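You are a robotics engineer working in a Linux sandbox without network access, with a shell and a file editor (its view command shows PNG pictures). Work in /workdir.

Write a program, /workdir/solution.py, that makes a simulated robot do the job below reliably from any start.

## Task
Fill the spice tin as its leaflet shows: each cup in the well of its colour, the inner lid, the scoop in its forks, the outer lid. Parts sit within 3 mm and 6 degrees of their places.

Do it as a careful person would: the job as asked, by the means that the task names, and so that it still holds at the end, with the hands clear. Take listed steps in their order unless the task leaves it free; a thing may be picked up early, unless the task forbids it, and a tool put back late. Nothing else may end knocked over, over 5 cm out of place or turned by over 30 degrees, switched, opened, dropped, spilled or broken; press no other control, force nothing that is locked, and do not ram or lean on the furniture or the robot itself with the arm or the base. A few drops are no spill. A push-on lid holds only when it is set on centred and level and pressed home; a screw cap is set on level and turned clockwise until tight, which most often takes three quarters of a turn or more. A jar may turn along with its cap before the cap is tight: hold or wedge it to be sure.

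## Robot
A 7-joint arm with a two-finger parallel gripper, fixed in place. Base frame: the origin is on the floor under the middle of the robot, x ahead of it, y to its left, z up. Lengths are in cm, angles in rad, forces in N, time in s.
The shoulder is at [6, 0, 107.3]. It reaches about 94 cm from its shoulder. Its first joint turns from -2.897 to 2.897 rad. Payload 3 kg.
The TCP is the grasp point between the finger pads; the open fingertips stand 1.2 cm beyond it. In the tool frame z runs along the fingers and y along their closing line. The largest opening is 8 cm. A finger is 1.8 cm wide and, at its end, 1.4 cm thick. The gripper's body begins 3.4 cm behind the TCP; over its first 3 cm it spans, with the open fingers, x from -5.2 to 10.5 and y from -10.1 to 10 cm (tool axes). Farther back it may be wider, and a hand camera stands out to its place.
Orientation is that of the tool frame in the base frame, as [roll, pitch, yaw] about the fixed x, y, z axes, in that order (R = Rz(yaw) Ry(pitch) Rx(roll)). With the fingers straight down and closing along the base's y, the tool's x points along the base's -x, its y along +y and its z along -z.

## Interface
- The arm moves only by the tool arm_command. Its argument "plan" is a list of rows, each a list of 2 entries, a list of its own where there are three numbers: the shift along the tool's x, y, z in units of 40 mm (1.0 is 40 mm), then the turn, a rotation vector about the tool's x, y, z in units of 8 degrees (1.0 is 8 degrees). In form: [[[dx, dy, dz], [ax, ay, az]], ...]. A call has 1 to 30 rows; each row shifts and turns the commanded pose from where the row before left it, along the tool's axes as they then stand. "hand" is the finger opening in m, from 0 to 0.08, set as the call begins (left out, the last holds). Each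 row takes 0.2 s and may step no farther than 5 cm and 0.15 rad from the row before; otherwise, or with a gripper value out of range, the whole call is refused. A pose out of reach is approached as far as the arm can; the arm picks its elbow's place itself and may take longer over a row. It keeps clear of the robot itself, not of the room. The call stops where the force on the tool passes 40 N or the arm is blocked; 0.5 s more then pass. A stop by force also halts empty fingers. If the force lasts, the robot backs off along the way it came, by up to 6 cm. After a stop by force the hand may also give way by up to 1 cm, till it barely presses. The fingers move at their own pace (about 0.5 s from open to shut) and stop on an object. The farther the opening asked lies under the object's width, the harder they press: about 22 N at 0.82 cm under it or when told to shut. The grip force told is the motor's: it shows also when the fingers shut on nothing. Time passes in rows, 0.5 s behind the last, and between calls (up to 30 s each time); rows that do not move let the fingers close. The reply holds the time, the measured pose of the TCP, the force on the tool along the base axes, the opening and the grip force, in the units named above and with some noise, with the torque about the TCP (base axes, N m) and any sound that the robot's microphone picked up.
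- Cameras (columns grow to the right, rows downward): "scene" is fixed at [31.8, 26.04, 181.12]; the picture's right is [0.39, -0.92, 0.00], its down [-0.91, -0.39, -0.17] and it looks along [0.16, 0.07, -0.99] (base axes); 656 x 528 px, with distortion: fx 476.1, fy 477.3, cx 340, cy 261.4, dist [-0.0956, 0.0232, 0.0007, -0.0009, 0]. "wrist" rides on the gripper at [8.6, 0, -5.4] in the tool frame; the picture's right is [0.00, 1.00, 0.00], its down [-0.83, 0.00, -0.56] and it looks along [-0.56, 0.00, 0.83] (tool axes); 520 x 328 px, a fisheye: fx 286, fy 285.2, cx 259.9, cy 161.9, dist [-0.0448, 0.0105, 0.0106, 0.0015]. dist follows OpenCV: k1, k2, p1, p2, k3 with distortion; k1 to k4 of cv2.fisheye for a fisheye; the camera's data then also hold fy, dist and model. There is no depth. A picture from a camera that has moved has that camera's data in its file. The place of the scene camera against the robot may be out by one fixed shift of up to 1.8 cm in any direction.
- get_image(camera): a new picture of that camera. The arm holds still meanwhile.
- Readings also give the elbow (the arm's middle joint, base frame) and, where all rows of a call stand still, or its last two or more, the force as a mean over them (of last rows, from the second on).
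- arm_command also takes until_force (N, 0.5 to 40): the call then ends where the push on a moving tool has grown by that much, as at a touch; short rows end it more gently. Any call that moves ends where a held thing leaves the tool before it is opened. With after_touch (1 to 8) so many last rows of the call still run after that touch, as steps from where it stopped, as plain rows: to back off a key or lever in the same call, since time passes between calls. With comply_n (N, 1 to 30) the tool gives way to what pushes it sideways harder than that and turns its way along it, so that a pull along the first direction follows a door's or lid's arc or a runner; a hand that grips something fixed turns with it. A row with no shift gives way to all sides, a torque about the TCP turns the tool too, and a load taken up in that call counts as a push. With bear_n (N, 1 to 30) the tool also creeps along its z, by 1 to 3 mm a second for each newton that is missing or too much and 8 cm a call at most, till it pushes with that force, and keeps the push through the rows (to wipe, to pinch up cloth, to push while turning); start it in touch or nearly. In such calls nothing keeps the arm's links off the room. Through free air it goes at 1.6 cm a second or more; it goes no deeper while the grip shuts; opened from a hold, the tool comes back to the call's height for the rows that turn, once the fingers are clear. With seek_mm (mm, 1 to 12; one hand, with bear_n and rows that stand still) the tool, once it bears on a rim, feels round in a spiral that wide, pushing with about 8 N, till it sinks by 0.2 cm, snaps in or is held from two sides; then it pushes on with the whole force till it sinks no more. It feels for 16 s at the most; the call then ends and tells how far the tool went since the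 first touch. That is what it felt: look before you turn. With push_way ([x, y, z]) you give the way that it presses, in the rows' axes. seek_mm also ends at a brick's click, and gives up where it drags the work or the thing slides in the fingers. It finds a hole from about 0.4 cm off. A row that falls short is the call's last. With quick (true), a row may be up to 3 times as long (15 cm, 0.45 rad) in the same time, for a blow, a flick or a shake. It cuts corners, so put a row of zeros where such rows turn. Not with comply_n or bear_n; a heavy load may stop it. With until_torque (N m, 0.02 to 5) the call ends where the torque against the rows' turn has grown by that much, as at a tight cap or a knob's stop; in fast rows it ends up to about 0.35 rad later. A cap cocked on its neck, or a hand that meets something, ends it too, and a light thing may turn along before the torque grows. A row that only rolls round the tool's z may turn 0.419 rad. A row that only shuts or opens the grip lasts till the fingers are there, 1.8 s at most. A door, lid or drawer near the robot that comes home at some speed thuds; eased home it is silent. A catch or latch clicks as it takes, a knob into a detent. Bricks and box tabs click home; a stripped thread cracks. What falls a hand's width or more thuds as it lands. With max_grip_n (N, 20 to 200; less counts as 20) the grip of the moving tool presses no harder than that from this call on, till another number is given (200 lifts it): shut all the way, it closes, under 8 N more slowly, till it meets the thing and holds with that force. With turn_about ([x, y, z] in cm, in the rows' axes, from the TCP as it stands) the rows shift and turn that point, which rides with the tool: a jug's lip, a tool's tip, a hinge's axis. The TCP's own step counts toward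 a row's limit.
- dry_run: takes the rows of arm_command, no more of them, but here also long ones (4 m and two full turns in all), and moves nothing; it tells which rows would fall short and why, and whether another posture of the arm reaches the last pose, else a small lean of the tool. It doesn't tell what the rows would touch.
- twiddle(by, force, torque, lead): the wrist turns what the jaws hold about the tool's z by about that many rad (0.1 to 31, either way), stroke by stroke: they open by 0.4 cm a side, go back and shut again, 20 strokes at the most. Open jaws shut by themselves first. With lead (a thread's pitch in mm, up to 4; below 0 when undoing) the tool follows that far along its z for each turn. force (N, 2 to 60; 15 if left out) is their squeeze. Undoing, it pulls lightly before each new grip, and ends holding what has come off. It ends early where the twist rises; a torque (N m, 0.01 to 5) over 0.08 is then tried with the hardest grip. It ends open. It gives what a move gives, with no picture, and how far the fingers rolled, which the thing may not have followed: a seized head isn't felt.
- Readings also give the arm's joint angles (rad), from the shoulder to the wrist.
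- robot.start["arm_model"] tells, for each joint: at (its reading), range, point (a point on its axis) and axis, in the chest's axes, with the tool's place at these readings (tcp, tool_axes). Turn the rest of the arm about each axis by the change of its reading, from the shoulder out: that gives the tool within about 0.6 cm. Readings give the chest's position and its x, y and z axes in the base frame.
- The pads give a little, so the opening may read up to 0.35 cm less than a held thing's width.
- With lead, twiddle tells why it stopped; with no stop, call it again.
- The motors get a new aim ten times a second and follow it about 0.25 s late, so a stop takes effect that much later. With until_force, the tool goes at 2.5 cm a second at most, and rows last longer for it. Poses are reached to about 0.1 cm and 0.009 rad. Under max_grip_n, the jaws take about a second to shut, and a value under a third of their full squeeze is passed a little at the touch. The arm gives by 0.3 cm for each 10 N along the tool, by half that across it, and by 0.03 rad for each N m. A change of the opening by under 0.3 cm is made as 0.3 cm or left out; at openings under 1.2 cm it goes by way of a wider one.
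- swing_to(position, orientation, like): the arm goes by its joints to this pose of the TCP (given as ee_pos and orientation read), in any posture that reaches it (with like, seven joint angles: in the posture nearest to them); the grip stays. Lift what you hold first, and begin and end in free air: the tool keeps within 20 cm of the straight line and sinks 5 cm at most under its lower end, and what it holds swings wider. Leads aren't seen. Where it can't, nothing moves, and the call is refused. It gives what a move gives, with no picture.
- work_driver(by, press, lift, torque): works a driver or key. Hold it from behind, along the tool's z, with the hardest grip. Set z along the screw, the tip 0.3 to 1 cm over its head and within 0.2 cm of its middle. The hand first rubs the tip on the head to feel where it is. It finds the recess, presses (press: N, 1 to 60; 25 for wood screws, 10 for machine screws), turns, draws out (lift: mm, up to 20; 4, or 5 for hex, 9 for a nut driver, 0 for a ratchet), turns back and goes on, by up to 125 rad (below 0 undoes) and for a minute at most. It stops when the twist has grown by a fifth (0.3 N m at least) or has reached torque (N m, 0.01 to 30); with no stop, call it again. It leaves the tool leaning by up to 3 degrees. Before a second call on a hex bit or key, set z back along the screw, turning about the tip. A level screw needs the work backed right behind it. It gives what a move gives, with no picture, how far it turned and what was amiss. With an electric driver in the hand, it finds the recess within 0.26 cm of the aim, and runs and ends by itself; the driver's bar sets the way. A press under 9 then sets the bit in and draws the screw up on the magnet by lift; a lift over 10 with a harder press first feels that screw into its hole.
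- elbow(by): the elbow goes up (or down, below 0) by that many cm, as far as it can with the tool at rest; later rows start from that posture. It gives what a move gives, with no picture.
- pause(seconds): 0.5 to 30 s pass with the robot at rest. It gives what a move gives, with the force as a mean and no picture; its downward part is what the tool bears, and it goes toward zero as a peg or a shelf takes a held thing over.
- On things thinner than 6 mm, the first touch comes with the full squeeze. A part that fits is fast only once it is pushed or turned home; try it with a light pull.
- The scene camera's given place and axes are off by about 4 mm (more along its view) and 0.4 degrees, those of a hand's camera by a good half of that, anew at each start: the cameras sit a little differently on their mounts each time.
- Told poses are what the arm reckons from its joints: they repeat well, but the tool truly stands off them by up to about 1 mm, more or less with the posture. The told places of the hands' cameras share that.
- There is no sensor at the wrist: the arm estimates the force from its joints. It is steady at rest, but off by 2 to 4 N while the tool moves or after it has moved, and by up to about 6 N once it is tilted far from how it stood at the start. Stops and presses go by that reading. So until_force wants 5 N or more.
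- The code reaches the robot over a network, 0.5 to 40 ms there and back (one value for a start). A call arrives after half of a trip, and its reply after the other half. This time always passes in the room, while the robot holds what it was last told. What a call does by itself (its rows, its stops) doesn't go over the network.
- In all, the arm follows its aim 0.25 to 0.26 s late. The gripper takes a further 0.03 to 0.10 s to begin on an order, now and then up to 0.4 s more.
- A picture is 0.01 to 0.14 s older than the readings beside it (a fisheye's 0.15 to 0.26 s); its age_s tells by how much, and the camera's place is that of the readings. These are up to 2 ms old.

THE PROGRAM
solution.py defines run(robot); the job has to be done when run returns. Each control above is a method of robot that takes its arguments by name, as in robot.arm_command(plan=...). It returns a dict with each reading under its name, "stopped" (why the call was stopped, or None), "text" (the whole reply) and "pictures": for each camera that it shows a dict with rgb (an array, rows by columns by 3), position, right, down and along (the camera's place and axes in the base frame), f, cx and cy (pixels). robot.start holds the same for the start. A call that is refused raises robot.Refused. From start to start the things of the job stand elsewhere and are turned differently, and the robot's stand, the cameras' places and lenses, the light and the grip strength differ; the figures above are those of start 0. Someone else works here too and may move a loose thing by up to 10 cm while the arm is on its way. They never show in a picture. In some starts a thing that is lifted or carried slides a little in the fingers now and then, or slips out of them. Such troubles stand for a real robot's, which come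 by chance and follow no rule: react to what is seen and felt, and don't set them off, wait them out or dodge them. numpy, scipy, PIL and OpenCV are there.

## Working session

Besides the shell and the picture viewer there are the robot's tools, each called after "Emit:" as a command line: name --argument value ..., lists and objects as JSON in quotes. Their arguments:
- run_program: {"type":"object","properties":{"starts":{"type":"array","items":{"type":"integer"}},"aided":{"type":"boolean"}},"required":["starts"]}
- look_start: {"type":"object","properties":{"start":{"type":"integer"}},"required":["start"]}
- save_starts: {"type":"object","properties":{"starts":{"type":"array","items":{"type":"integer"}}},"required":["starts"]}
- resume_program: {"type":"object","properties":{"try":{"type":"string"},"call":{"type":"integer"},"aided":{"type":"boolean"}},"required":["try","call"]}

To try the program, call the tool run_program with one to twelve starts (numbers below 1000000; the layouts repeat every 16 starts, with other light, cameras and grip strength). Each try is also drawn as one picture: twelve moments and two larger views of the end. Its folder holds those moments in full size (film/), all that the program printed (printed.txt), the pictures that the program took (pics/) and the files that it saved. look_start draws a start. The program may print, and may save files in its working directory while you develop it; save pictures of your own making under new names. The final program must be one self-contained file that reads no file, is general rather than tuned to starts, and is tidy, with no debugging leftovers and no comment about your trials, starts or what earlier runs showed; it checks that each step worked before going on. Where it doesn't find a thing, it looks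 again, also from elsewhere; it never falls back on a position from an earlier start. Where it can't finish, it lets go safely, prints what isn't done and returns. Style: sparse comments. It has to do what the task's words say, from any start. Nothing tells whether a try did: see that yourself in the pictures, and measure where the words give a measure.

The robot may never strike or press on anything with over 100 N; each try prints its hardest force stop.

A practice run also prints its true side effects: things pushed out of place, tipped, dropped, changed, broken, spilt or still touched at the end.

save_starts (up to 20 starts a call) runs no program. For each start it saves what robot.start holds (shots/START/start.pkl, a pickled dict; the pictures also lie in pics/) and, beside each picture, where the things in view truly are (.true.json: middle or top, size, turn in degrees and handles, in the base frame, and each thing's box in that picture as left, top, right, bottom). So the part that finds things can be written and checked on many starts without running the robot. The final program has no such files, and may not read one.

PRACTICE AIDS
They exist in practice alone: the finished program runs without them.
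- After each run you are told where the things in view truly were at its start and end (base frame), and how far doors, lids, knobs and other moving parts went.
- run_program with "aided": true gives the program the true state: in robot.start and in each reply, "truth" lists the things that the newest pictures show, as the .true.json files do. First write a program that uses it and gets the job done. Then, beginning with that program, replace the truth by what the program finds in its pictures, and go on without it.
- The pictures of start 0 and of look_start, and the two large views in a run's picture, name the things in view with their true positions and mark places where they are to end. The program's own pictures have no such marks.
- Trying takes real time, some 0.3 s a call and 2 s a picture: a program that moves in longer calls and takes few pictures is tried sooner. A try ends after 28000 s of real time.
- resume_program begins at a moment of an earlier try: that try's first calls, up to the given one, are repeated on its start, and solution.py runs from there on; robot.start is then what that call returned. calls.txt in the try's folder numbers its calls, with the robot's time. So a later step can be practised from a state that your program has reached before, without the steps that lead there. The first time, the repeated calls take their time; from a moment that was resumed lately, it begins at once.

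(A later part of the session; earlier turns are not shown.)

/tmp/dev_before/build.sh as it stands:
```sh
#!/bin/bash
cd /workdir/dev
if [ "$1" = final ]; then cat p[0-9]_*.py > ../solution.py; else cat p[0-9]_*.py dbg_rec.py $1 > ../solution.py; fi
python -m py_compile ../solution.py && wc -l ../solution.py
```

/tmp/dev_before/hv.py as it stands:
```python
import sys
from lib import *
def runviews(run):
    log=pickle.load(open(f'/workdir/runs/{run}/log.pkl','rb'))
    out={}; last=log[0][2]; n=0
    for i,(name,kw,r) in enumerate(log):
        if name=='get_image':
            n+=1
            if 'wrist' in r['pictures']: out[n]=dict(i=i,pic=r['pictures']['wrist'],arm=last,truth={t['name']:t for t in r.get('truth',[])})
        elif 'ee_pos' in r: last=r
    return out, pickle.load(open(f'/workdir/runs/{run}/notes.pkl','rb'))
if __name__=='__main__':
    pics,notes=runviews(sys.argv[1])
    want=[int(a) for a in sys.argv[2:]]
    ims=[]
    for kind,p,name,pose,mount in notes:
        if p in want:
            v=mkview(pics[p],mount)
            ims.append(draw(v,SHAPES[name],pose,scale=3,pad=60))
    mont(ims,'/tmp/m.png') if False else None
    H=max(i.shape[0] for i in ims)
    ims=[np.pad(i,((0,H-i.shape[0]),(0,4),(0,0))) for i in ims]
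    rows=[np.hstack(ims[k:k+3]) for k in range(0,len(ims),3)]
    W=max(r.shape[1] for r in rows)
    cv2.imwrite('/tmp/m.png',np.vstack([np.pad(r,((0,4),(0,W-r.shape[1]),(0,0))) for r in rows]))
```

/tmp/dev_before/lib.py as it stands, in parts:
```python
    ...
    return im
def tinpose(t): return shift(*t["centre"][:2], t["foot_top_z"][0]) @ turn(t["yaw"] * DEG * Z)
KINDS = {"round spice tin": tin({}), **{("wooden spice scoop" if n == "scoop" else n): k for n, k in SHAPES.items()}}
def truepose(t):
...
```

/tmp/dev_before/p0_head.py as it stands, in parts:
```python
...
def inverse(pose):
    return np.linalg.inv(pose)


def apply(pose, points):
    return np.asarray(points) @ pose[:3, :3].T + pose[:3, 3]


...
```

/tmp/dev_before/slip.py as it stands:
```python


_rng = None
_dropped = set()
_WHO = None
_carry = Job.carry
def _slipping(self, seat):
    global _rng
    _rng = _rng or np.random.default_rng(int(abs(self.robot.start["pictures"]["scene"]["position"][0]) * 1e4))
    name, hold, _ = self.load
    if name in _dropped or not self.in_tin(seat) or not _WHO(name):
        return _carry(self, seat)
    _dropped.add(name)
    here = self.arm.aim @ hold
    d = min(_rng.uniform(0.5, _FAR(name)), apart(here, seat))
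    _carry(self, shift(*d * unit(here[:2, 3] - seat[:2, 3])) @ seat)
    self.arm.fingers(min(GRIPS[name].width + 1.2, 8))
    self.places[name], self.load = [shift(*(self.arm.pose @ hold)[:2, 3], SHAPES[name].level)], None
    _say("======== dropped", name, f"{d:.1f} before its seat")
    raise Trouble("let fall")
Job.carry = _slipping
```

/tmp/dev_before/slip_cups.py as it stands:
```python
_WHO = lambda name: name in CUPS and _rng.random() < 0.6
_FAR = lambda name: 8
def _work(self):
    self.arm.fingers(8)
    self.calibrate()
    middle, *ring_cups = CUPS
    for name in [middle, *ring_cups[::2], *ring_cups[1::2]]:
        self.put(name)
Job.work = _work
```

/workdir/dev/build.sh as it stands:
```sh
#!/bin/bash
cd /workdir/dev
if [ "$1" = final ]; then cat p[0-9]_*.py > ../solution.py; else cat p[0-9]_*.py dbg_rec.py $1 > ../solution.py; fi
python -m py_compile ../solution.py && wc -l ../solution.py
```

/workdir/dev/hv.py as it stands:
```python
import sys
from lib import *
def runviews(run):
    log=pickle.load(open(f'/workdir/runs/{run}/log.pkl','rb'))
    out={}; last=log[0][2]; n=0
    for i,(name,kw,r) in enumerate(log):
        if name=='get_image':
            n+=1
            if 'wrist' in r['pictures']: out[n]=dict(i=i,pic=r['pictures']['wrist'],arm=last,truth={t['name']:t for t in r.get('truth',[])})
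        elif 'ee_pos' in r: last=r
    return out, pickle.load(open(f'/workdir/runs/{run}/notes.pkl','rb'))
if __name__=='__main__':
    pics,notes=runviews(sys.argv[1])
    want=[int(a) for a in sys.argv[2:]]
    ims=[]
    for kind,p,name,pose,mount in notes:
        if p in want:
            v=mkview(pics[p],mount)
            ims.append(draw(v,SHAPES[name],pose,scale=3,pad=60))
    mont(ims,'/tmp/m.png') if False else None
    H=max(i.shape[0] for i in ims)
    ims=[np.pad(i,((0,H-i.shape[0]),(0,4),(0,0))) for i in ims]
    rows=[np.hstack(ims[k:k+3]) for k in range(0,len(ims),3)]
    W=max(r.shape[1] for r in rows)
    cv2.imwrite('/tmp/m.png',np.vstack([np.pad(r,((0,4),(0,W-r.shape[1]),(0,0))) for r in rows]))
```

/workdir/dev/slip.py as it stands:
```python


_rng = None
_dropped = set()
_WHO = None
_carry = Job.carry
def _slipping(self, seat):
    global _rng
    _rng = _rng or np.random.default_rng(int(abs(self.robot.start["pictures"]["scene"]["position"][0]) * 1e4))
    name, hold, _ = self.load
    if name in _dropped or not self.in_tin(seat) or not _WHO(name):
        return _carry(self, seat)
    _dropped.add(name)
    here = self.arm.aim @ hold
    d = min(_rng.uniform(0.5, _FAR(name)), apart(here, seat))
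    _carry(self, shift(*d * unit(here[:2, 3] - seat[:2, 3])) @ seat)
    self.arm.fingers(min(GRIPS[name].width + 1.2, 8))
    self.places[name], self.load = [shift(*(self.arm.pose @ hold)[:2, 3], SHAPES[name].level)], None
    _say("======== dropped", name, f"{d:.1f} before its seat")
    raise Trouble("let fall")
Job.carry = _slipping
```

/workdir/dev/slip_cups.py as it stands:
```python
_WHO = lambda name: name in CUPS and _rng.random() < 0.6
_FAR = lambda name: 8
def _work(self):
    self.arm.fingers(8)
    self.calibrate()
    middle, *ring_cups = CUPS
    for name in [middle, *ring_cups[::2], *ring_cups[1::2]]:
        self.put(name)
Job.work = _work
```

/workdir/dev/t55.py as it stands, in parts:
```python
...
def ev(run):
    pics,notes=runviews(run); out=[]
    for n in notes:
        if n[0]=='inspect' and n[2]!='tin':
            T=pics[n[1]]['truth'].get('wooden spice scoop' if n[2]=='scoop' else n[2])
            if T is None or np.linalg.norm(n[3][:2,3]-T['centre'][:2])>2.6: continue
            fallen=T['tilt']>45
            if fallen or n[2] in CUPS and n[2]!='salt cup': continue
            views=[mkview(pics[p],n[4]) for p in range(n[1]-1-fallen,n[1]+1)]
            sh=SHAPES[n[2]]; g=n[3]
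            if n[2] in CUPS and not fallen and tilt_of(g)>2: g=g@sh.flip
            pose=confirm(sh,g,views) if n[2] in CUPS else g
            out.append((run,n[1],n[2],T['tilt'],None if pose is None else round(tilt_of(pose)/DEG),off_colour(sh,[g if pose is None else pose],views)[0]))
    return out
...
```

```bash
cd /workdir/runs && for s in 32 33 34 35 36 37; do echo "== $s"; grep -n "dropped\|inspect\|TROUBLE\|no grasp\|survey\|SOUND" 030_start$s/debug.txt | cut -c1-170 | awk '/dropped/{f=1} f' | head -22; done
```

```text
== 32
9:[41 p16] ======== dropped inner lid 5.8 before its seat
10:[48 p18] inspect inner lid true [50.0, 33.9, 79.8] err [-0.01  0.05  0.07] tilt 5.7/5 dyaw 0.7 score 0.58
18:[75 p25] inspect inner lid true [53.1, 28.8, 79.4] err [-0.09  0.05  0.07] tilt 0.1/0 dyaw 0.1 score 0.55
20:[79 p27] inspect scoop true [34.3, 49.5, 75.9] err [ 0.03 -0.01  0.1 ] tilt 0.9/0 dyaw -0.5 score 0.74
27:[103 p33] inspect scoop true [56.6, 25.8, 79.8] err [ 0.04 -0.03  0.07] tilt 1.8/0 dyaw 0.5 score 0.74
30:[107 p35] inspect outer lid true [79.8, 16.2, 77.7] err [0.01 0.   0.07] tilt 0.3/0 score 0.74
33:[119 p37] ======== dropped outer lid 0.6 before its seat
34:[140 p46] inspect outer lid NONE score 0.62
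35:[154 p53] survey {'turm': 1, 'chil': 1, 'card': 1, 'salt': 3, 'cumi': 1, 'must': 2, 'rose': 1, 'oute': 1} wrong: []
36:[172 p62] inspect outer lid NONE score 0.62
37:[190 p71] inspect outer lid NONE score 0.62
38:[204 p78] survey {'turm': 1, 'chil': 1, 'card': 1, 'salt': 3, 'cumi': 1, 'must': 2, 'rose': 1, 'oute': 1} wrong: []
39:[222 p87] inspect outer lid NONE score 0.62
40:[240 p96] inspect outer lid NONE score 0.62
== 33
9:[41 p16] ======== dropped inner lid 9.2 before its seat
10:[50 p19] inspect inner lid NONE score 0.61
11:[64 p26] survey {'turm': 1, 'chil': 1, 'card': 3, 'salt': 3, 'cumi': 1, 'must': 3, 'rose': 1, 'inne': 1, 'scoo': 3, 'oute': 1} wrong: []
12:[70 p29] inspect inner lid NONE score 0.61
13:[88 p38] inspect inner lid NONE score 0.61
14:[102 p45] survey {'turm': 1, 'chil': 1, 'card': 2, 'salt': 3, 'cumi': 1, 'must': 1, 'rose': 1, 'inne': 2, 'scoo': 3, 'oute': 1} wrong: []
15:[120 p54] inspect inner lid NONE score 0.61
16:[126 p57] inspect inner lid NONE score 0.61
17:[132 p60] inspect inner lid NONE score 0.61
== 34
9:[41 p16] ======== dropped inner lid 11.7 before its seat
10:[54 p21] inspect inner lid true [37.2, 47.7, 78.1] err [-0.05 -0.03  0.1 ] tilt 15.2/15 dyaw 1.2 score 0.57
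18:[83 p28] inspect inner lid true [47.1, 35.3, 79.4] err [-0.12 -0.04  0.08] tilt 0.2/0 dyaw 0.3 score 0.53
20:[87 p30] inspect scoop true [28.8, 58.1, 75.9] err [0.03 0.05 0.13] tilt 0.5/0 dyaw -0.1 score 0.72
31:[121 p38] inspect scoop true [51.7, 36.0, 79.8] err [-0.02  0.    0.11] tilt 2.2/0 dyaw -1.2 score 0.66
34:[125 p40] inspect outer lid true [76.3, 26.8, 77.7] err [-0.03 -0.    0.07] tilt 0.2/0 score 0.69
36:[129 p41] TROUBLE in take the outer lid has moved
37:[136 p43] inspect outer lid true [73.9, 28.6, 77.7] err [-0.05  0.02  0.09] tilt 0.3/0 score 0.75
40:[149 p45] ======== dropped outer lid 9.0 before its seat
41:[170 p54] inspect outer lid NONE score 0.68
42:[185 p61] survey {'turm': 1, 'chil': 1, 'card': 1, 'salt': 2, 'cumi': 1, 'must': 1, 'rose': 1, 'oute': 1} wrong: []
43:[203 p70] inspect outer lid NONE score 0.68
44:[221 p79] inspect outer lid NONE score 0.68
45:[235 p86] survey {'turm': 1, 'chil': 1, 'card': 1, 'salt': 3, 'cumi': 1, 'must': 1, 'rose': 1, 'oute': 2} wrong: []
46:[253 p95] inspect outer lid NONE score 0.68
47:[259 p98] inspect outer lid NONE score 0.68
48:[265 p101] inspect outer lid NONE score 0.68
== 35
10:[56 p23] ======== dropped inner lid 8.2 before its seat
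12:[65 p25] inspect inner lid true [37.0, 53.7, 79.9] err [-0.09  0.01 -0.01] tilt 2.3/2 dyaw 0.4 score 0.55
20:[93 p32] inspect inner lid true [43.6, 48.7, 79.4] err [-0.07 -0.07  0.04] tilt 0.2/0 dyaw -0.4 score 0.52
22:[97 p34] inspect scoop true [22.0, 63.2, 75.9] err [ 0.03 -0.07  0.05] tilt 1.6/0 dyaw 0.2 score 0.71
25:[110 p36] ======== dropped scoop 4.9 before its seat
26:[123 p41] inspect scoop true [35.6, 61.1, 75.3] err [-0.04  0.02 -0.  ] tilt 0.6/0 dyaw -0.4 score 0.72
33:[151 p47] inspect scoop true [40.3, 52.0, 79.8] err [-0.06 -0.07  0.05] tilt 0.6/0 dyaw 0.3 score 0.70
36:[155 p49] inspect outer lid true [72.9, 34.2, 77.7] err [-0.06 -0.09  0.02] tilt 0.4/0 score 0.73
39:[167 p51] ======== dropped outer lid 2.6 before its seat
40:[176 p54] inspect outer lid NONE score 0.58
41:[190 p61] survey {'turm': 1, 'chil': 1, 'card': 1, 'salt': 3, 'cumi': 1, 'must': 2, 'rose': 1, 'oute': 1} wrong: []
42:[196 p64] inspect outer lid NONE score 0.58
43:[202 p67] inspect outer lid NONE score 0.28
44:[216 p74] survey {'turm': 1, 'chil': 1, 'card': 1, 'salt': 1, 'cumi': 1, 'must': 1, 'rose': 1, 'oute': 2} wrong: []
45:[222 p77] inspect outer lid NONE score 0.28
46:[228 p80] inspect outer lid NONE score 0.28
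47:[234 p83] inspect outer lid NONE score 0.28
== 36
9:[41 p16] ======== dropped inner lid 4.8 before its seat
10:[48 p18] inspect inner lid true [50.8, 46.1, 79.8] err [-0.    0.    0.03] tilt 6.6/7 dyaw 0.3 score 0.62
18:[77 p25] inspect inner lid true [54.2, 42.3, 79.4] err [-0.06  0.02 -0.  ] tilt 0.1/0 dyaw -0.4 score 0.56
20:[81 p27] inspect scoop true [30.0, 58.4, 75.9] err [-0.07 -0.03  0.06] tilt 1.2/0 dyaw 0.1 score 0.74
23:[93 p29] ======== dropped scoop 1.8 before its seat
24:[114 p38] inspect scoop NONE score 0.44
25:[128 p45] survey {'turm': 1, 'chil': 1, 'card': 1, 'salt': 3, 'cumi': 3, 'must': 2, 'rose': 1, 'scoo': 3, 'oute': 1} wrong: []
26:[132 p47] inspect scoop true [44.5, 49.5, 74.5] err [1.37 2.21 0.08] tilt 0.7/0 dyaw 71.0 score 0.49
27:[132 p47]   no grasp
28:[136 p49] inspect turmeric cup true [56.2, 20.7, 76.6] err [-0.01 -0.03 -0.01] tilt 0.5/0 score 0.64/0.55
29:[140 p51] inspect chilli cup true [29.5, 48.7, 76.6] err [-0.07 -0.01  0.06] tilt 0.4/0 score 0.62/0.54
30:[144 p53] inspect mustard seed cup true [38.2, 47.3, 76.3] err [-0.07  0.03 -0.06] tilt 16.0/16 score 0.65/0.57
32:[148 p55] inspect scoop true [44.5, 49.5, 74.5] err [-0.14 -0.02  0.17] tilt 1.8/0 dyaw -1.9 score 0.57
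33:[148 p55]   no grasp
35:[152 p57] inspect scoop true [44.5, 49.5, 74.5] err [1.37 2.32 0.04] tilt 1.0/0 dyaw 73.9 score 0.48
36:[152 p57]   no grasp
38:[156 p59] inspect scoop true [44.5, 49.5, 74.5] err [1.35 1.95 0.03] tilt 0.3/0 dyaw 64.3 score 0.49
39:[156 p59]   no grasp
41:[160 p61] inspect scoop true [44.5, 49.5, 74.5] err [-0.12  0.01  0.14] tilt 1.7/0 dyaw -1.8 score 0.60
42:[160 p61]   no grasp
44:[164 p63] inspect scoop true [44.5, 49.5, 74.5] err [1.36 2.23 0.12] tilt 1.6/0 dyaw 72.1 score 0.49
45:[164 p63]   no grasp
== 37
9:[41 p16] ======== dropped inner lid 3.0 before its seat
10:[48 p18] inspect inner lid true [50.4, 45.9, 80.0] err [ 0.01 -0.05  0.05] tilt 0.1/0 dyaw -0.1 score 0.59
19:[75 p25] inspect inner lid true [52.5, 43.7, 79.4] err [-0.1  -0.05  0.05] tilt 0.5/0 dyaw 1.1 score 0.56
21:[79 p27] inspect scoop true [25.3, 54.6, 75.9] err [ 0.02 -0.03  0.13] tilt 0.8/0 dyaw -0.1 score 0.75
28:[106 p33] inspect scoop true [55.3, 39.9, 79.8] err [0.04 0.02 0.04] tilt 1.5/0 dyaw -0.6 score 0.76
31:[110 p35] inspect outer lid true [73.5, 25.4, 77.7] err [ 0.03 -0.    0.09] tilt 0.2/0 score 0.77
34:[122 p37] ======== dropped outer lid 0.5 before its seat
35:[131 p40] inspect outer lid NONE score 0.62
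36:[146 p47] survey {'turm': 1, 'chil': 1, 'card': 1, 'salt': 3, 'cumi': 1, 'must': 1, 'rose': 1, 'oute': 1} wrong: []
37:[152 p50] inspect outer lid NONE score 0.62
38:[158 p53] inspect outer lid NONE score 0.27
39:[172 p60] survey {'turm': 1, 'chil': 1, 'card': 1, 'salt': 3, 'cumi': 1, 'must': 1, 'rose': 1, 'oute': 2} wrong: []
40:[178 p63] inspect outer lid NONE score 0.27
41:[184 p66] inspect outer lid NONE score 0.28
42:[190 p69] inspect outer lid NONE score 0.29
```

```bash
cd /workdir/dev && python - <<'EOF'
from hv import *
ims=[]
for run,p,name in [('030_start32',38,'outer lid'),('030_start33',17,'inner lid'),('030_start34',46,'outer lid'),('030_start35',52,'outer lid'),('030_start37',38,'outer lid'),('030_start36',46,'wooden spice scoop')]:
    pics,notes=runviews(run); T=pics[p]['truth']; t=T[name]; tin_=T['round spice tin']
    print(run,{k:t[k] for k in t if k in('centre','tilt','yaw','size','foot_top_z','up')},'offset',np.round(np.subtract(t['centre'],tin_['centre']),1))
    ims.append(np.hstack([pics[q]['pic']['rgb'][...,::-1] for q in (p,p+1)]))
cv2.imwrite('/tmp/m.png',np.vstack(ims))
EOF
```

```text
030_start32 {'centre': [55.0, 28.0, 80.9], 'size': [18.4, 18.4, 5.8], 'yaw': -24.0, 'tilt': 19, 'foot_top_z': [75.0, 86.7]} offset [ 1.9 -0.9  4.5]
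030_start33 {'centre': [51.7, 58.4, 78.4], 'size': [17.5, 17.5, 2.4], 'yaw': -45.0, 'tilt': 18, 'foot_top_z': [74.4, 82.5]} offset [-8.   8.8  2. ]
030_start34 {'centre': [56.3, 33.0, 80.5], 'size': [18.4, 18.4, 5.8], 'yaw': -39.0, 'tilt': 19, 'foot_top_z': [73.9, 87.1]} offset [ 9.3 -2.3  4.1]
030_start35 {'centre': [47.3, 46.7, 80.5], 'size': [18.4, 18.4, 5.8], 'yaw': -108.0, 'tilt': 25, 'foot_top_z': [73.3, 87.8]} offset [ 3.7 -2.   4.1]
030_start37 {'centre': [55.4, 43.3, 80.7], 'size': [18.4, 18.4, 5.8], 'yaw': -22.0, 'tilt': 23, 'foot_top_z': [73.8, 87.6]} offset [ 3.  -0.4  4.3]
030_start36 {'centre': [44.5, 49.5, 74.5], 'size': [7.0, 2.4, 1.1], 'yaw': 111.0, 'tilt': 0, 'foot_top_z': [74.0, 75.1]} offset [-9.7  7.2 -1.9]
```

View /tmp/m.png

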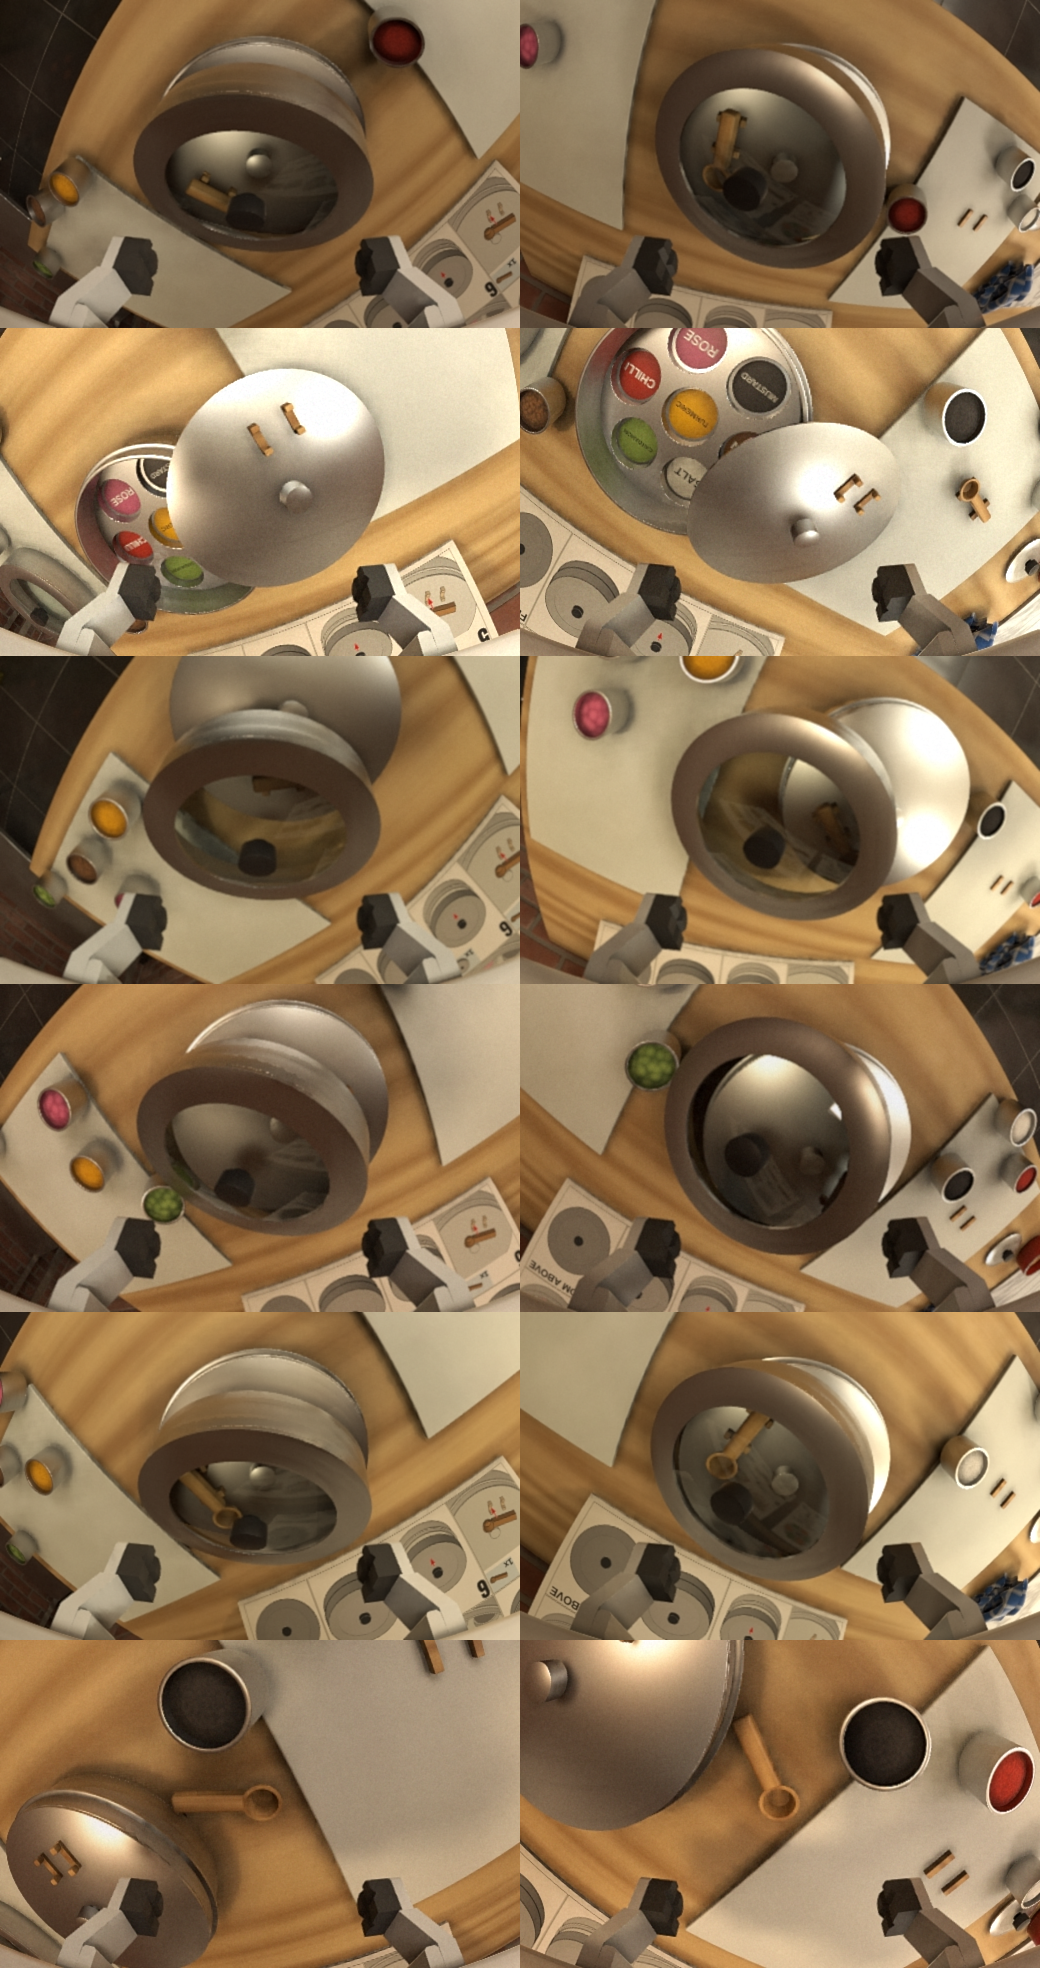

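```bash
cd /workdir/dev && ./build.sh "slip.py slip_cups.py"
```

```text
1343 ../solution.py
```

Emit:
run_program --starts '[38,39,40,41]' --aided true

```text
start 38: the program ran to its end; ended at 1040 s after 440 calls; force stops 0; side effects: none; picture: runs/031_start38/film.png
truly, at the start (base frame, cm): round spice tin middle [49.6, 39.2, 76.4], turned 63.0 degrees; turmeric cup middle [60.2, 23.9, 76.6], turned -48.0 degrees; chilli cup middle [29.2, 56.4, 76.6], turned -43.0 degrees; cardamom cup middle [71.9, 14.5, 76.6], turned 71.0 degrees; salt cup middle [26.3, 63.1, 76.6], turned 156.0 degrees; cumin cup middle [65.3, 18.1, 76.6], turned -48.0 degrees; mustard seed cup middle [14.8, 60.2, 75.8], turned 176.0 degrees; rose petal cup middle [70.8, 22.9, 76.6], turned -48.0 degrees; inner lid middle [42.8, 71.1, 76.0], turned -43.0 degrees; wooden spice scoop middle [35.2, 62.5, 75.9], turned -43.0 degrees; outer lid middle [88.6, 32.4, 77.6], turned 133.0 degrees; spice board middle [74.7, 26.4, 74.4], turned -48.0 degrees
truly, at the end (base frame, cm): round spice tin middle [49.5, 38.7, 76.4], turned 63.0 degrees; turmeric cup middle [49.4, 38.7, 76.2], turned -35.0 degrees; chilli cup middle [52.0, 44.0, 76.2], turned -34.0 degrees; cardamom cup middle [46.3, 43.7, 76.2], turned -173.0 degrees; salt cup middle [43.6, 38.5, 76.2], turned 42.0 degrees; cumin cup middle [46.9, 33.6, 76.2], turned -7.0 degrees; mustard seed cup middle [52.7, 33.8, 76.2], turned -63.0 degrees; rose petal cup middle [55.3, 38.9, 77.1], turned -47.0 degrees; inner lid middle [42.8, 71.1, 76.0], turned -43.0 degrees; wooden spice scoop middle [35.2, 62.5, 75.9], turned -43.0 degrees; outer lid middle [88.6, 32.4, 77.6], turned 133.0 degrees; spice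 board middle [74.7, 26.4, 74.4], turned -48.0 degrees; spice board middle [37.7, 65.6, 74.7], turned -43.0 degrees; spice tin leaflet middle [77.3, 70.8, 87.3], turned -42.0 degrees
Another try at the turmeric cup: let fall.
Another try at the chilli cup: let fall.
Another try at the salt cup: let fall.
Another try at the mustard seed cup: let fall.
Another try at the rose petal cup: let fall.
Another try at the rose petal cup: there is no way to grip the rose petal cup.
Another try at the rose petal cup: there is no way to grip the rose petal cup.
Another try at the rose petal cup: there is no way to grip the rose petal cup.
Another try at the rose petal cup: there is no way to grip the rose petal cup.
Another try at the rose petal cup: there is no way to grip the rose petal cup.
Another try at the rose petal cup: there is no way to grip the rose petal cup.
Another try at the rose petal cup: there is no way to grip the rose petal cup.
Another try at the rose petal cup: there is no way to grip the rose petal cup.
Another try at the rose petal cup: there is no way to grip the rose petal cup.
Stopped: the rose petal cup could not be put in its place. Not done: rose petal cup, inner lid, scoop, outer lid.
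cpu 303.6 pics 138 calls 441

start 39: the program ran to its end; ended at 416 s after 182 calls; force stops 0; side effects: none; picture: runs/031_start39/film.png
truly, at the start (base frame, cm): round spice tin middle [49.9, 47.0, 76.4], turned -45.0 degrees; turmeric cup middle [51.0, 18.2, 76.6], turned -148.0 degrees; chilli cup middle [12.0, 57.5, 76.3], turned 179.0 degrees; cardamom cup middle [63.6, 41.2, 76.2], turned 63.0 degrees; salt cup middle [25.6, 42.3, 76.3], turned -70.0 degrees; cumin cup middle [59.3, 25.0, 76.6], turned 20.0 degrees; mustard seed cup middle [26.6, 52.9, 76.6], turned 35.0 degrees; rose petal cup middle [54.4, 31.7, 76.3], turned 177.0 degrees; inner lid middle [36.6, 70.3, 76.0], turned 50.0 degrees; wooden spice scoop middle [27.3, 61.5, 75.9], turned -49.0 degrees; outer lid middle [76.4, 29.6, 77.7], turned -34.0 degrees; spice board middle [67.5, 25.1, 74.4], turned -45.0 degrees
truly, at the end (base frame, cm): round spice tin middle [49.9, 47.0, 76.4], turned -45.0 degrees; turmeric cup middle [47.9, 41.9, 77.1], turned -169.0 degrees; chilli cup middle [12.0, 57.5, 76.3], turned 179.0 degrees; cardamom cup middle [63.6, 41.2, 76.2], turned 63.0 degrees; salt cup middle [25.6, 42.3, 76.3], turned -70.0 degrees; cumin cup middle [59.3, 25.0, 76.6], turned 20.0 degrees; mustard seed cup middle [26.6, 52.9, 76.6], turned 35.0 degrees; rose petal cup middle [54.4, 31.7, 76.3], turned 177.0 degrees; inner lid middle [36.6, 70.3, 76.0], turned 50.0 degrees; wooden spice scoop middle [27.3, 61.5, 75.9], turned -49.0 degrees; outer lid middle [76.4, 29.6, 77.7], turned -34.0 degrees; spice board middle [67.5, 25.1, 74.4], turned -45.0 degrees
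Another try at the turmeric cup: let fall.
Stopped: the turmeric cup was not found. Not done: turmeric cup, chilli cup, cardamom cup, salt cup, cumin cup, mustard seed cup, rose petal cup, inner lid, scoop, outer lid.
cpu 88.4 pics 82 calls 183

start 40: the program ran to its end; ended at 475 s after 220 calls; force stops 0; side effects: none; picture: runs/031_start40/film.png
truly, at the start (base frame, cm): round spice tin middle [47.5, 29.8, 76.4], turned 103.0 degrees; turmeric cup middle [53.7, 9.5, 76.6], turned 78.0 degrees; chilli cup middle [18.1, 53.9, 76.6], turned -40.0 degrees; cardamom cup middle [68.4, -5.1, 76.6], turned -139.0 degrees; salt cup middle [11.6, 48.7, 76.4], turned -72.0 degrees; cumin cup middle [62.2, 5.7, 76.6], turned -45.0 degrees; mustard seed cup middle [27.0, 38.5, 76.6], turned -134.0 degrees; rose petal cup middle [67.4, 10.8, 76.6], turned -45.0 degrees; inner lid middle [37.1, 61.3, 76.0], turned -59.0 degrees; wooden spice scoop middle [28.9, 50.2, 75.9], turned -47.0 degrees; outer lid middle [80.4, 18.5, 77.7], turned -50.0 degrees; spice board middle [31.7, 53.1, 74.7], turned -47.0 degrees; tiffin lid middle [12.9, 62.1, 75.4], turned 135.0 degrees
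truly, at the end (base frame, cm): round spice tin middle [47.5, 29.8, 76.4], turned 103.0 degrees; turmeric cup middle [49.1, 24.6, 77.1], turned 73.0 degrees; chilli cup middle [18.1, 53.9, 76.6], turned -40.0 degrees; cardamom cup middle [68.4, -5.1, 76.6], turned -139.0 degrees; salt cup middle [11.6, 48.7, 76.4], turned -72.0 degrees; cumin cup middle [62.2, 5.7, 76.6], turned -45.0 degrees; mustard seed cup middle [27.0, 38.5, 76.6], turned -134.0 degrees; rose petal cup middle [67.4, 10.8, 76.6], turned -45.0 degrees; inner lid middle [37.1, 61.3, 76.0], turned -59.0 degrees; wooden spice scoop middle [28.9, 50.2, 75.9], turned -47.0 degrees; outer lid middle [80.4, 18.5, 77.7], turned -50.0 degrees; spice board middle [31.7, 53.1, 74.7], turned -47.0 degrees; tiffin lid middle [12.9, 62.1, 75.4], turned 135.0 degrees
Another try at the turmeric cup: let fall.
Stopped: the turmeric cup was not found. Not done: turmeric cup, chilli cup, cardamom cup, salt cup, cumin cup, mustard seed cup, rose petal cup, inner lid, scoop, outer lid.
cpu 90.3 pics 100 calls 221

start 41: the program ran to its end; ended at 416 s after 182 calls; force stops 0; side effects: none; picture: runs/031_start41/film.png
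truly, at the start (base frame, cm): round spice tin middle [52.0, 31.4, 76.4], turned -136.0 degrees; turmeric cup middle [65.8, 20.9, 76.6], turned 163.0 degrees; chilli cup middle [24.1, 44.7, 76.3], turned 21.0 degrees; cardamom cup middle [77.1, 5.4, 76.6], turned 148.0 degrees; salt cup middle [24.7, 57.0, 76.6], turned 35.0 degrees; cumin cup middle [72.9, 35.8, 76.3], turned -47.0 degrees; mustard seed cup middle [30.2, 37.2, 76.2], turned 3.0 degrees; rose petal cup middle [68.2, 12.2, 76.6], turned -126.0 degrees; inner lid middle [42.7, 62.4, 76.0], turned -48.0 degrees; wooden spice scoop middle [34.3, 54.5, 75.9], turned -48.0 degrees; outer lid middle [88.0, 23.4, 77.6], turned 123.0 degrees; spice board middle [37.1, 57.4, 74.7], turned -48.0 degrees
truly, at the end (base frame, cm): round spice tin middle [52.0, 31.4, 76.4], turned -136.0 degrees; turmeric cup middle [52.1, 31.4, 76.2], turned 177.0 degrees; chilli cup middle [47.0, 33.1, 77.1], turned -49.0 degrees; cardamom cup middle [77.1, 5.4, 76.6], turned 148.0 degrees; salt cup middle [24.7, 57.0, 76.6], turned 35.0 degrees; cumin cup middle [72.9, 35.8, 76.3], turned -47.0 degrees; mustard seed cup middle [30.2, 37.2, 76.2], turned 3.0 degrees; rose petal cup middle [68.2, 12.2, 76.6], turned -126.0 degrees; inner lid middle [42.7, 62.4, 76.0], turned -48.0 degrees; wooden spice scoop middle [34.3, 54.5, 75.9], turned -48.0 degrees; outer lid middle [88.0, 23.4, 77.6], turned 123.0 degrees; spice board middle [37.1, 57.4, 74.7], turned -48.0 degrees; tiffin lid middle [16.4, 65.6, 75.4], turned 135.0 degrees; red tiffin tin middle [5.4, 69.4, 76.3], turned -45.0 degrees
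Another try at the turmeric cup: let fall.
Another try at the chilli cup: let fall.
Stopped: the chilli cup was not found. Not done: chilli cup, cardamom cup, salt cup, cumin cup, mustard seed cup, rose petal cup, inner lid, scoop, outer lid.
cpu 83.4 pics 76 calls 183
```

```bash
cd /workdir/runs && for s in 39 40 41; do echo "== $s"; cat 031_start$s/debug.txt | cut -c1-170 | tail -14; done; echo; grep -A400 "dropped turm" 031_start38/debug.txt | grep -v "hand tool\|  tin " | cut -c1-150 | uniq -f2 -c | head -70
```

```text
== 39
[26 p12]   grasp turmeric cup [ 0.  -0.  -0.8] lean 0 twist 0 stretch 40.7
[35 p14]   hand tool in part [-0.   -0.04 -0.81] rot [0.06 0.07 0.  ] score 0.73 gap 4.59 true [51.0, 18.2, 76.6] err [-0.08 -0.02  0.  ] tilt 0.1/0
[38 p14] ======== dropped turmeric cup 7.1 before its seat
[47 p17] inspect turmeric cup NONE score 0.58/0.73
[59 p23] fallen turmeric cup NONE score 0.58/0.73
[73 p30] survey {'turm': 1, 'chil': 1, 'card': 2, 'salt': 2, 'cumi': 2, 'must': 3, 'rose': 1, 'inne': 1, 'scoo': 3, 'oute': 1} wrong: []
[79 p33] inspect turmeric cup NONE score 0.58/0.73
[97 p42] inspect turmeric cup NONE score 0.58/0.73
[110 p48] fallen turmeric cup NONE score 0.58/0.73
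[124 p55] survey {'turm': 2, 'chil': 1, 'card': 2, 'salt': 3, 'cumi': 2, 'must': 2, 'rose': 1, 'inne': 1, 'scoo': 3, 'oute': 1} wrong: []
[130 p58] inspect turmeric cup NONE score 0.58/0.73
[148 p67] inspect turmeric cup NONE score 0.58/0.73
[166 p76] inspect turmeric cup NONE score 0.58/0.73
[179 p82] fallen turmeric cup NONE score 0.58/0.73
== 40
[36 p14]   hand tool in part [ 0.03 -0.03 -0.88] rot [ 0.17 -0.43  0.  ] score 0.65 gap 4.56 true [53.7, 9.5, 76.6] err [-0.03  0.08  0.03] tilt 0.2/0
[39 p14] ======== dropped turmeric cup 7.7 before its seat
[60 p23] inspect turmeric cup NONE score 0.50/0.65
[68 p26] swing [ 0.77 -0.48 -0.52  2.57 -0.27  1.02  0.22] [ 0.22 -0.42  0.01  2.58  0.    0.97 -0.  ] None [0.06 0.02 0.04]
[74 p29] fallen turmeric cup NONE score 0.50/0.65
[88 p36] survey {'turm': 1, 'chil': 1, 'card': 1, 'salt': 3, 'cumi': 1, 'must': 2, 'rose': 1, 'inne': 1, 'scoo': 3, 'oute': 1} wrong: []
[107 p45] inspect turmeric cup NONE score 0.50/0.65
[125 p54] inspect turmeric cup NONE score 0.50/0.65
[137 p60] fallen turmeric cup NONE score 0.50/0.65
[151 p67] survey {'turm': 2, 'chil': 1, 'card': 1, 'salt': 2, 'cumi': 1, 'must': 2, 'rose': 1, 'inne': 1, 'scoo': 3, 'oute': 1} wrong: []
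[169 p76] inspect turmeric cup NONE score 0.50/0.65
[187 p85] inspect turmeric cup NONE score 0.50/0.65
[205 p94] inspect turmeric cup NONE score 0.50/0.65
[217 p100] fallen turmeric cup NONE score 0.50/0.65
== 41
[58 p20]   hand tool in part [ 0.14 -0.01 -0.44] rot [0.22 7.03 0.02] score 0.67 gap 4.55 true [24.1, 44.8, 76.3] err [-0.04 -0.05  0.11] tilt 17.5/18
[61 p20] ======== dropped chilli cup 4.9 before its seat
[70 p23] inspect chilli cup NONE score 0.63/0.67
[83 p29] fallen chilli cup NONE score 0.63/0.67
[97 p36] survey {'chil': 1, 'card': 2, 'salt': 3, 'cumi': 1, 'must': 3, 'rose': 1, 'inne': 1, 'scoo': 3, 'oute': 1} wrong: ['chilli cup']
[103 p39] inspect chilli cup NONE score 0.63/0.67
[115 p45] inspect chilli cup NONE score 0.63/0.67
[123 p48] swing [ 1.04 -0.5  -0.6   2.57 -0.33  1.02  0.26] [ 0.41 -0.42  0.01  2.58  0.    0.98 -0.01] None [ 0.   -0.01 -0.01]
[129 p51] fallen chilli cup NONE score 0.63/0.67
[143 p58] survey {'chil': 2, 'card': 2, 'salt': 3, 'cumi': 1, 'must': 3, 'rose': 1, 'inne': 1, 'scoo': 3, 'oute': 1} wrong: ['chilli cup']
[149 p61] inspect chilli cup NONE score 0.63/0.67
[155 p64] inspect chilli cup NONE score 0.63/0.67
[167 p70] inspect chilli cup NONE score 0.63/0.67
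[179 p76] fallen chilli cup NONE score 0.63/0.67

      1 [38 p14] ======== dropped turmeric cup 1.3 before its seat
      1 [45 p16] inspect turmeric cup true [49.6, 39.2, 76.2] err [-0.16  0.09  0.09] tilt 1.5/0 score 0.61/0.57
      1 [45 p16]   in place True [-0.14  0.02  0.09] [  0.56  -1.43 -63.1 ]
      1 [49 p18] inspect chilli cup true [29.2, 56.4, 76.6] err [-0.06  0.1   0.06] tilt 0.8/0 score 0.67/0.57
      1 [49 p18]   grasp chilli cup [-0.33  0.   -0.8 ] lean 0 twist 6 stretch 52.7
      1 [61 p20] ======== dropped chilli cup 0.9 before its seat
      1 [68 p22] inspect chilli cup true [52.2, 44.4, 76.8] err [-0.16  0.16  0.03] tilt 18.3/19 score 0.60/0.48
      1 [68 p22]   in place False [ 0.11 -0.51  0.53] [ 13.49  13.81 -63.05]
      1 [68 p22]   grasp chilli cup [-0.33 -0.    0.  ] lean 18 twist 3 stretch 59.7
      1 [87 p26]   lower height 0.49 twist 19 stretch 59.3 off [ 0.01 -0.01] F [0.1, -1.4, -1.1]
      1 [97 p28]   lower height 0.36 twist 19 stretch 59.1 off [ 0.   -0.09] F [0.1, 0.0, -0.1]
      1 [105 p30] inspect chilli cup true [52.0, 43.9, 76.2] err [-0.14  0.16  0.11] tilt 1.2/0 score 0.66/0.57
      1 [105 p30]   in place True [-0.1   0.09  0.11] [  1.02  -0.83 -62.95]
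      1 [109 p32] inspect salt cup true [26.3, 63.1, 76.6] err [-0.14  0.05  0.15] tilt 0.8/0 score 0.64/0.54
      1 [109 p32]   grasp salt cup [ 0.33  0.   -0.8 ] lean 0 twist 4 stretch 58.5
      1 [121 p34] ======== dropped salt cup 3.9 before its seat
      1 [128 p36] inspect salt cup true [41.4, 41.7, 80.6] err [-0.15  0.14  0.04] tilt 1.2/0 score 0.50/0.52
      1 [128 p36]   grasp salt cup [ 0.33 -0.   -0.8 ] lean 0 twist -6 stretch 46.5
      1 [144 p40]   lower height 0.06 twist -43 stretch 46.2 off [ 0.   -0.01] F [0.2, 0.1, 0.8]
      1 [152 p42] inspect salt cup true [43.7, 38.4, 76.2] err [-0.25  0.09  0.16] tilt 2.9/0 score 0.62/0.55
      1 [152 p42]   in place True [0.04 0.06 0.16] [ -4.42  -0.73 177.  ]
      1 [156 p44] inspect mustard seed cup true [14.8, 60.2, 75.8] err [-0.11  0.09  0.06] tilt 0.6/0 score 0.78/0.59
      1 [156 p44]   grasp mustard seed cup [ 0.33 -0.   -0.8 ] lean 0 twist 5 stretch 53.3
      1 [168 p46] ======== dropped mustard seed cup 5.5 before its seat
      1 [175 p48] inspect mustard seed cup true [47.9, 37.2, 79.8] err [-0.1   0.13  0.04] tilt 0.3/0 score 0.70/0.60
      1 [175 p48]   grasp mustard seed cup [ 0.33  0.   -0.8 ] lean 0 twist -5 stretch 47.9
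      1 [196 p52]   lower height -0.00 twist 87 stretch 49.9 off [ 0.05 -0.04] F [-0.3, -1.1, -0.5]
      1 [204 p54] inspect mustard seed cup true [52.7, 33.9, 76.2] err [-0.09  0.1   0.02] tilt 0.6/0 score 0.75/0.60
      1 [204 p54]   in place True [0.06 0.06 0.02] [ 0.43  0.4  56.98]
      1 [208 p56] inspect cardamom cup true [71.9, 14.5, 76.6] err [-0.07  0.17  0.01] tilt 0.4/0 score 0.67/0.59
      1 [208 p56]   grasp cardamom cup [0.33 0.   0.  ] lean 0 twist -6 stretch 59.5
      1 [226 p60]   lower height 0.08 twist 75 stretch 51.6 off [ 0. -0.] F [-0.8, -1.3, -0.7]
      1 [234 p62] inspect cardamom cup true [46.3, 43.7, 76.2] err [-0.13  0.08  0.07] tilt 0.6/0 score 0.70/0.58
      1 [234 p62]   in place True [ 0.04 -0.03  0.07] [   0.44   -0.61 -123.3 ]
      1 [238 p64] inspect cumin cup true [65.3, 18.1, 76.6] err [ 0.05  0.16 -0.01] tilt 1.7/0 score 0.68/0.54
      1 [238 p64]   grasp cumin cup [-0.33  0.    0.  ] lean 0 twist 4 stretch 53.5
      1 [254 p68]   lower height 0.06 twist 24 stretch 44.6 off [0.01 0.09] F [-0.5, 0.3, -0.6]
      1 [262 p70] inspect cumin cup true [46.9, 33.6, 76.2] err [-0.18  0.07  0.1 ] tilt 1.3/0 score 0.65/0.58
      1 [262 p70]   in place True [-0.05  0.    0.1 ] [ -1.51  -0.06 116.75]
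      1 [266 p72] inspect rose petal cup true [70.8, 22.9, 76.6] err [-0.06  0.15  0.04] tilt 1.5/0 score 0.63/0.58
      1 [266 p72]   grasp rose petal cup [0.33 0.   0.  ] lean 0 twist 5 stretch 60.8
      1 [278 p74] ======== dropped rose petal cup 1.6 before its seat
      1 [291 p79] inspect rose petal cup true [55.3, 38.9, 77.1] err [-0.08  0.16  0.11] tilt 47.2/47 score 0.76/0.63
      1 [291 p79]   in place False [-1.23  0.15  0.43] [ -8.45 -46.43  -6.8 ]
      1 [291 p79]   no grasp
      1 [291 p79] neighbours False
     14 [291 p79]   no grasp
      1 [310 p87] inspect rose petal cup true [55.3, 38.9, 77.1] err [-0.08  0.18  0.07] tilt 46.9/47 score 0.77/0.59
      1 [310 p87]   in place False [-1.22  0.16  0.4 ] [ -8.74 -46.15  -6.03]
      1 [310 p87]   no grasp
      1 [310 p87] neighbours False
     14 [310 p87]   no grasp
      1 [331 p96] inspect rose petal cup NONE score 0.49/0.41
      1 [337 p99] fallen rose petal cup NONE score 0.49/0.41
      1 [352 p106] survey {'rose': 1, 'inne': 1, 'scoo': 3, 'oute': 1} wrong: []
      1 [362 p111] inspect rose petal cup true [55.3, 38.9, 77.1] err [-0.06  0.18  0.05] tilt 47.1/47 score 0.75/0.58
      1 [362 p111]   in place False [-1.21  0.16  0.37] [ -9.11 -46.24  -4.81]
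      1 [362 p111]   no grasp
      1 [362 p111] neighbours False
     14 [362 p111]   no grasp
      1 [375 p116] inspect rose petal cup true [55.3, 38.9, 77.1] err [-0.08  0.18  0.09] tilt 47.0/47 score 0.77/0.60
      1 [375 p116]   in place False [-1.21  0.15  0.42] [ -8.76 -46.21  -4.98]
      1 [375 p116]   no grasp
      1 [375 p116] neighbours False
     14 [375 p116]   no grasp
      1 [382 p118] inspect rose petal cup true [55.3, 38.9, 77.1] err [-0.1   0.18  0.1 ] tilt 47.0/47 score 0.80/0.59
      1 [382 p118]   in place False [-1.23  0.16  0.43] [ -8.29 -46.27  -6.73]
      1 [382 p118]   no grasp
      1 [382 p118] neighbours False
     14 [382 p118]   no grasp
```

```bash
cd /workdir/dev && python - <<'EOF'
from hv import *
ims=[]
for run,name in [('031_start39','turmeric cup'),('031_start40','turmeric cup'),('031_start41','chilli cup'),('031_start38','rose petal cup')]:
    pics,notes=runviews(run)
    p=[p for p in pics if name in pics[p]['truth'] and pics[p]['truth'][name]['centre'][2]==77.1][0]
    T=pics[p]['truth']; t=T[name]; tin_=T['round spice tin']
    print(run,p,{k:t[k] for k in t if k in('centre','tilt','yaw','size','foot_top_z','up')},'offset',np.round(apply(inverse(tinpose(tin_)),t['centre']),1))
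    ims.append(np.hstack([cv2.resize(pics[q]['pic']['rgb'][40:290,110:410,::-1],None,fx=2,fy=2,interpolation=cv2.INTER_CUBIC) for q in (p,p+1)]))
cv2.imwrite('/tmp/m.png',np.vstack(ims))
EOF
```

```text
031_start39 15 {'centre': [47.9, 41.9, 77.1], 'size': [4.6, 4.6, 3.6], 'yaw': -169.0, 'tilt': 66, 'foot_top_z': [73.8, 80.4]} offset [ 2.2 -5.   3.1]
031_start40 15 {'centre': [49.1, 24.6, 77.1], 'size': [4.6, 4.6, 3.6], 'yaw': 73.0, 'tilt': 70, 'foot_top_z': [73.8, 80.3]} offset [-5.4 -0.4  3.1]
031_start41 21 {'centre': [47.0, 33.1, 77.1], 'size': [4.6, 4.6, 3.6], 'yaw': -49.0, 'tilt': 67, 'foot_top_z': [73.4, 80.8]} offset [ 2.4 -4.7  3.1]
031_start38 75 {'centre': [55.3, 38.9, 77.1], 'size': [4.6, 4.6, 3.6], 'yaw': -47.0, 'tilt': 47, 'foot_top_z': [73.6, 80.6]} offset [ 2.8 -5.1  3.1]
```

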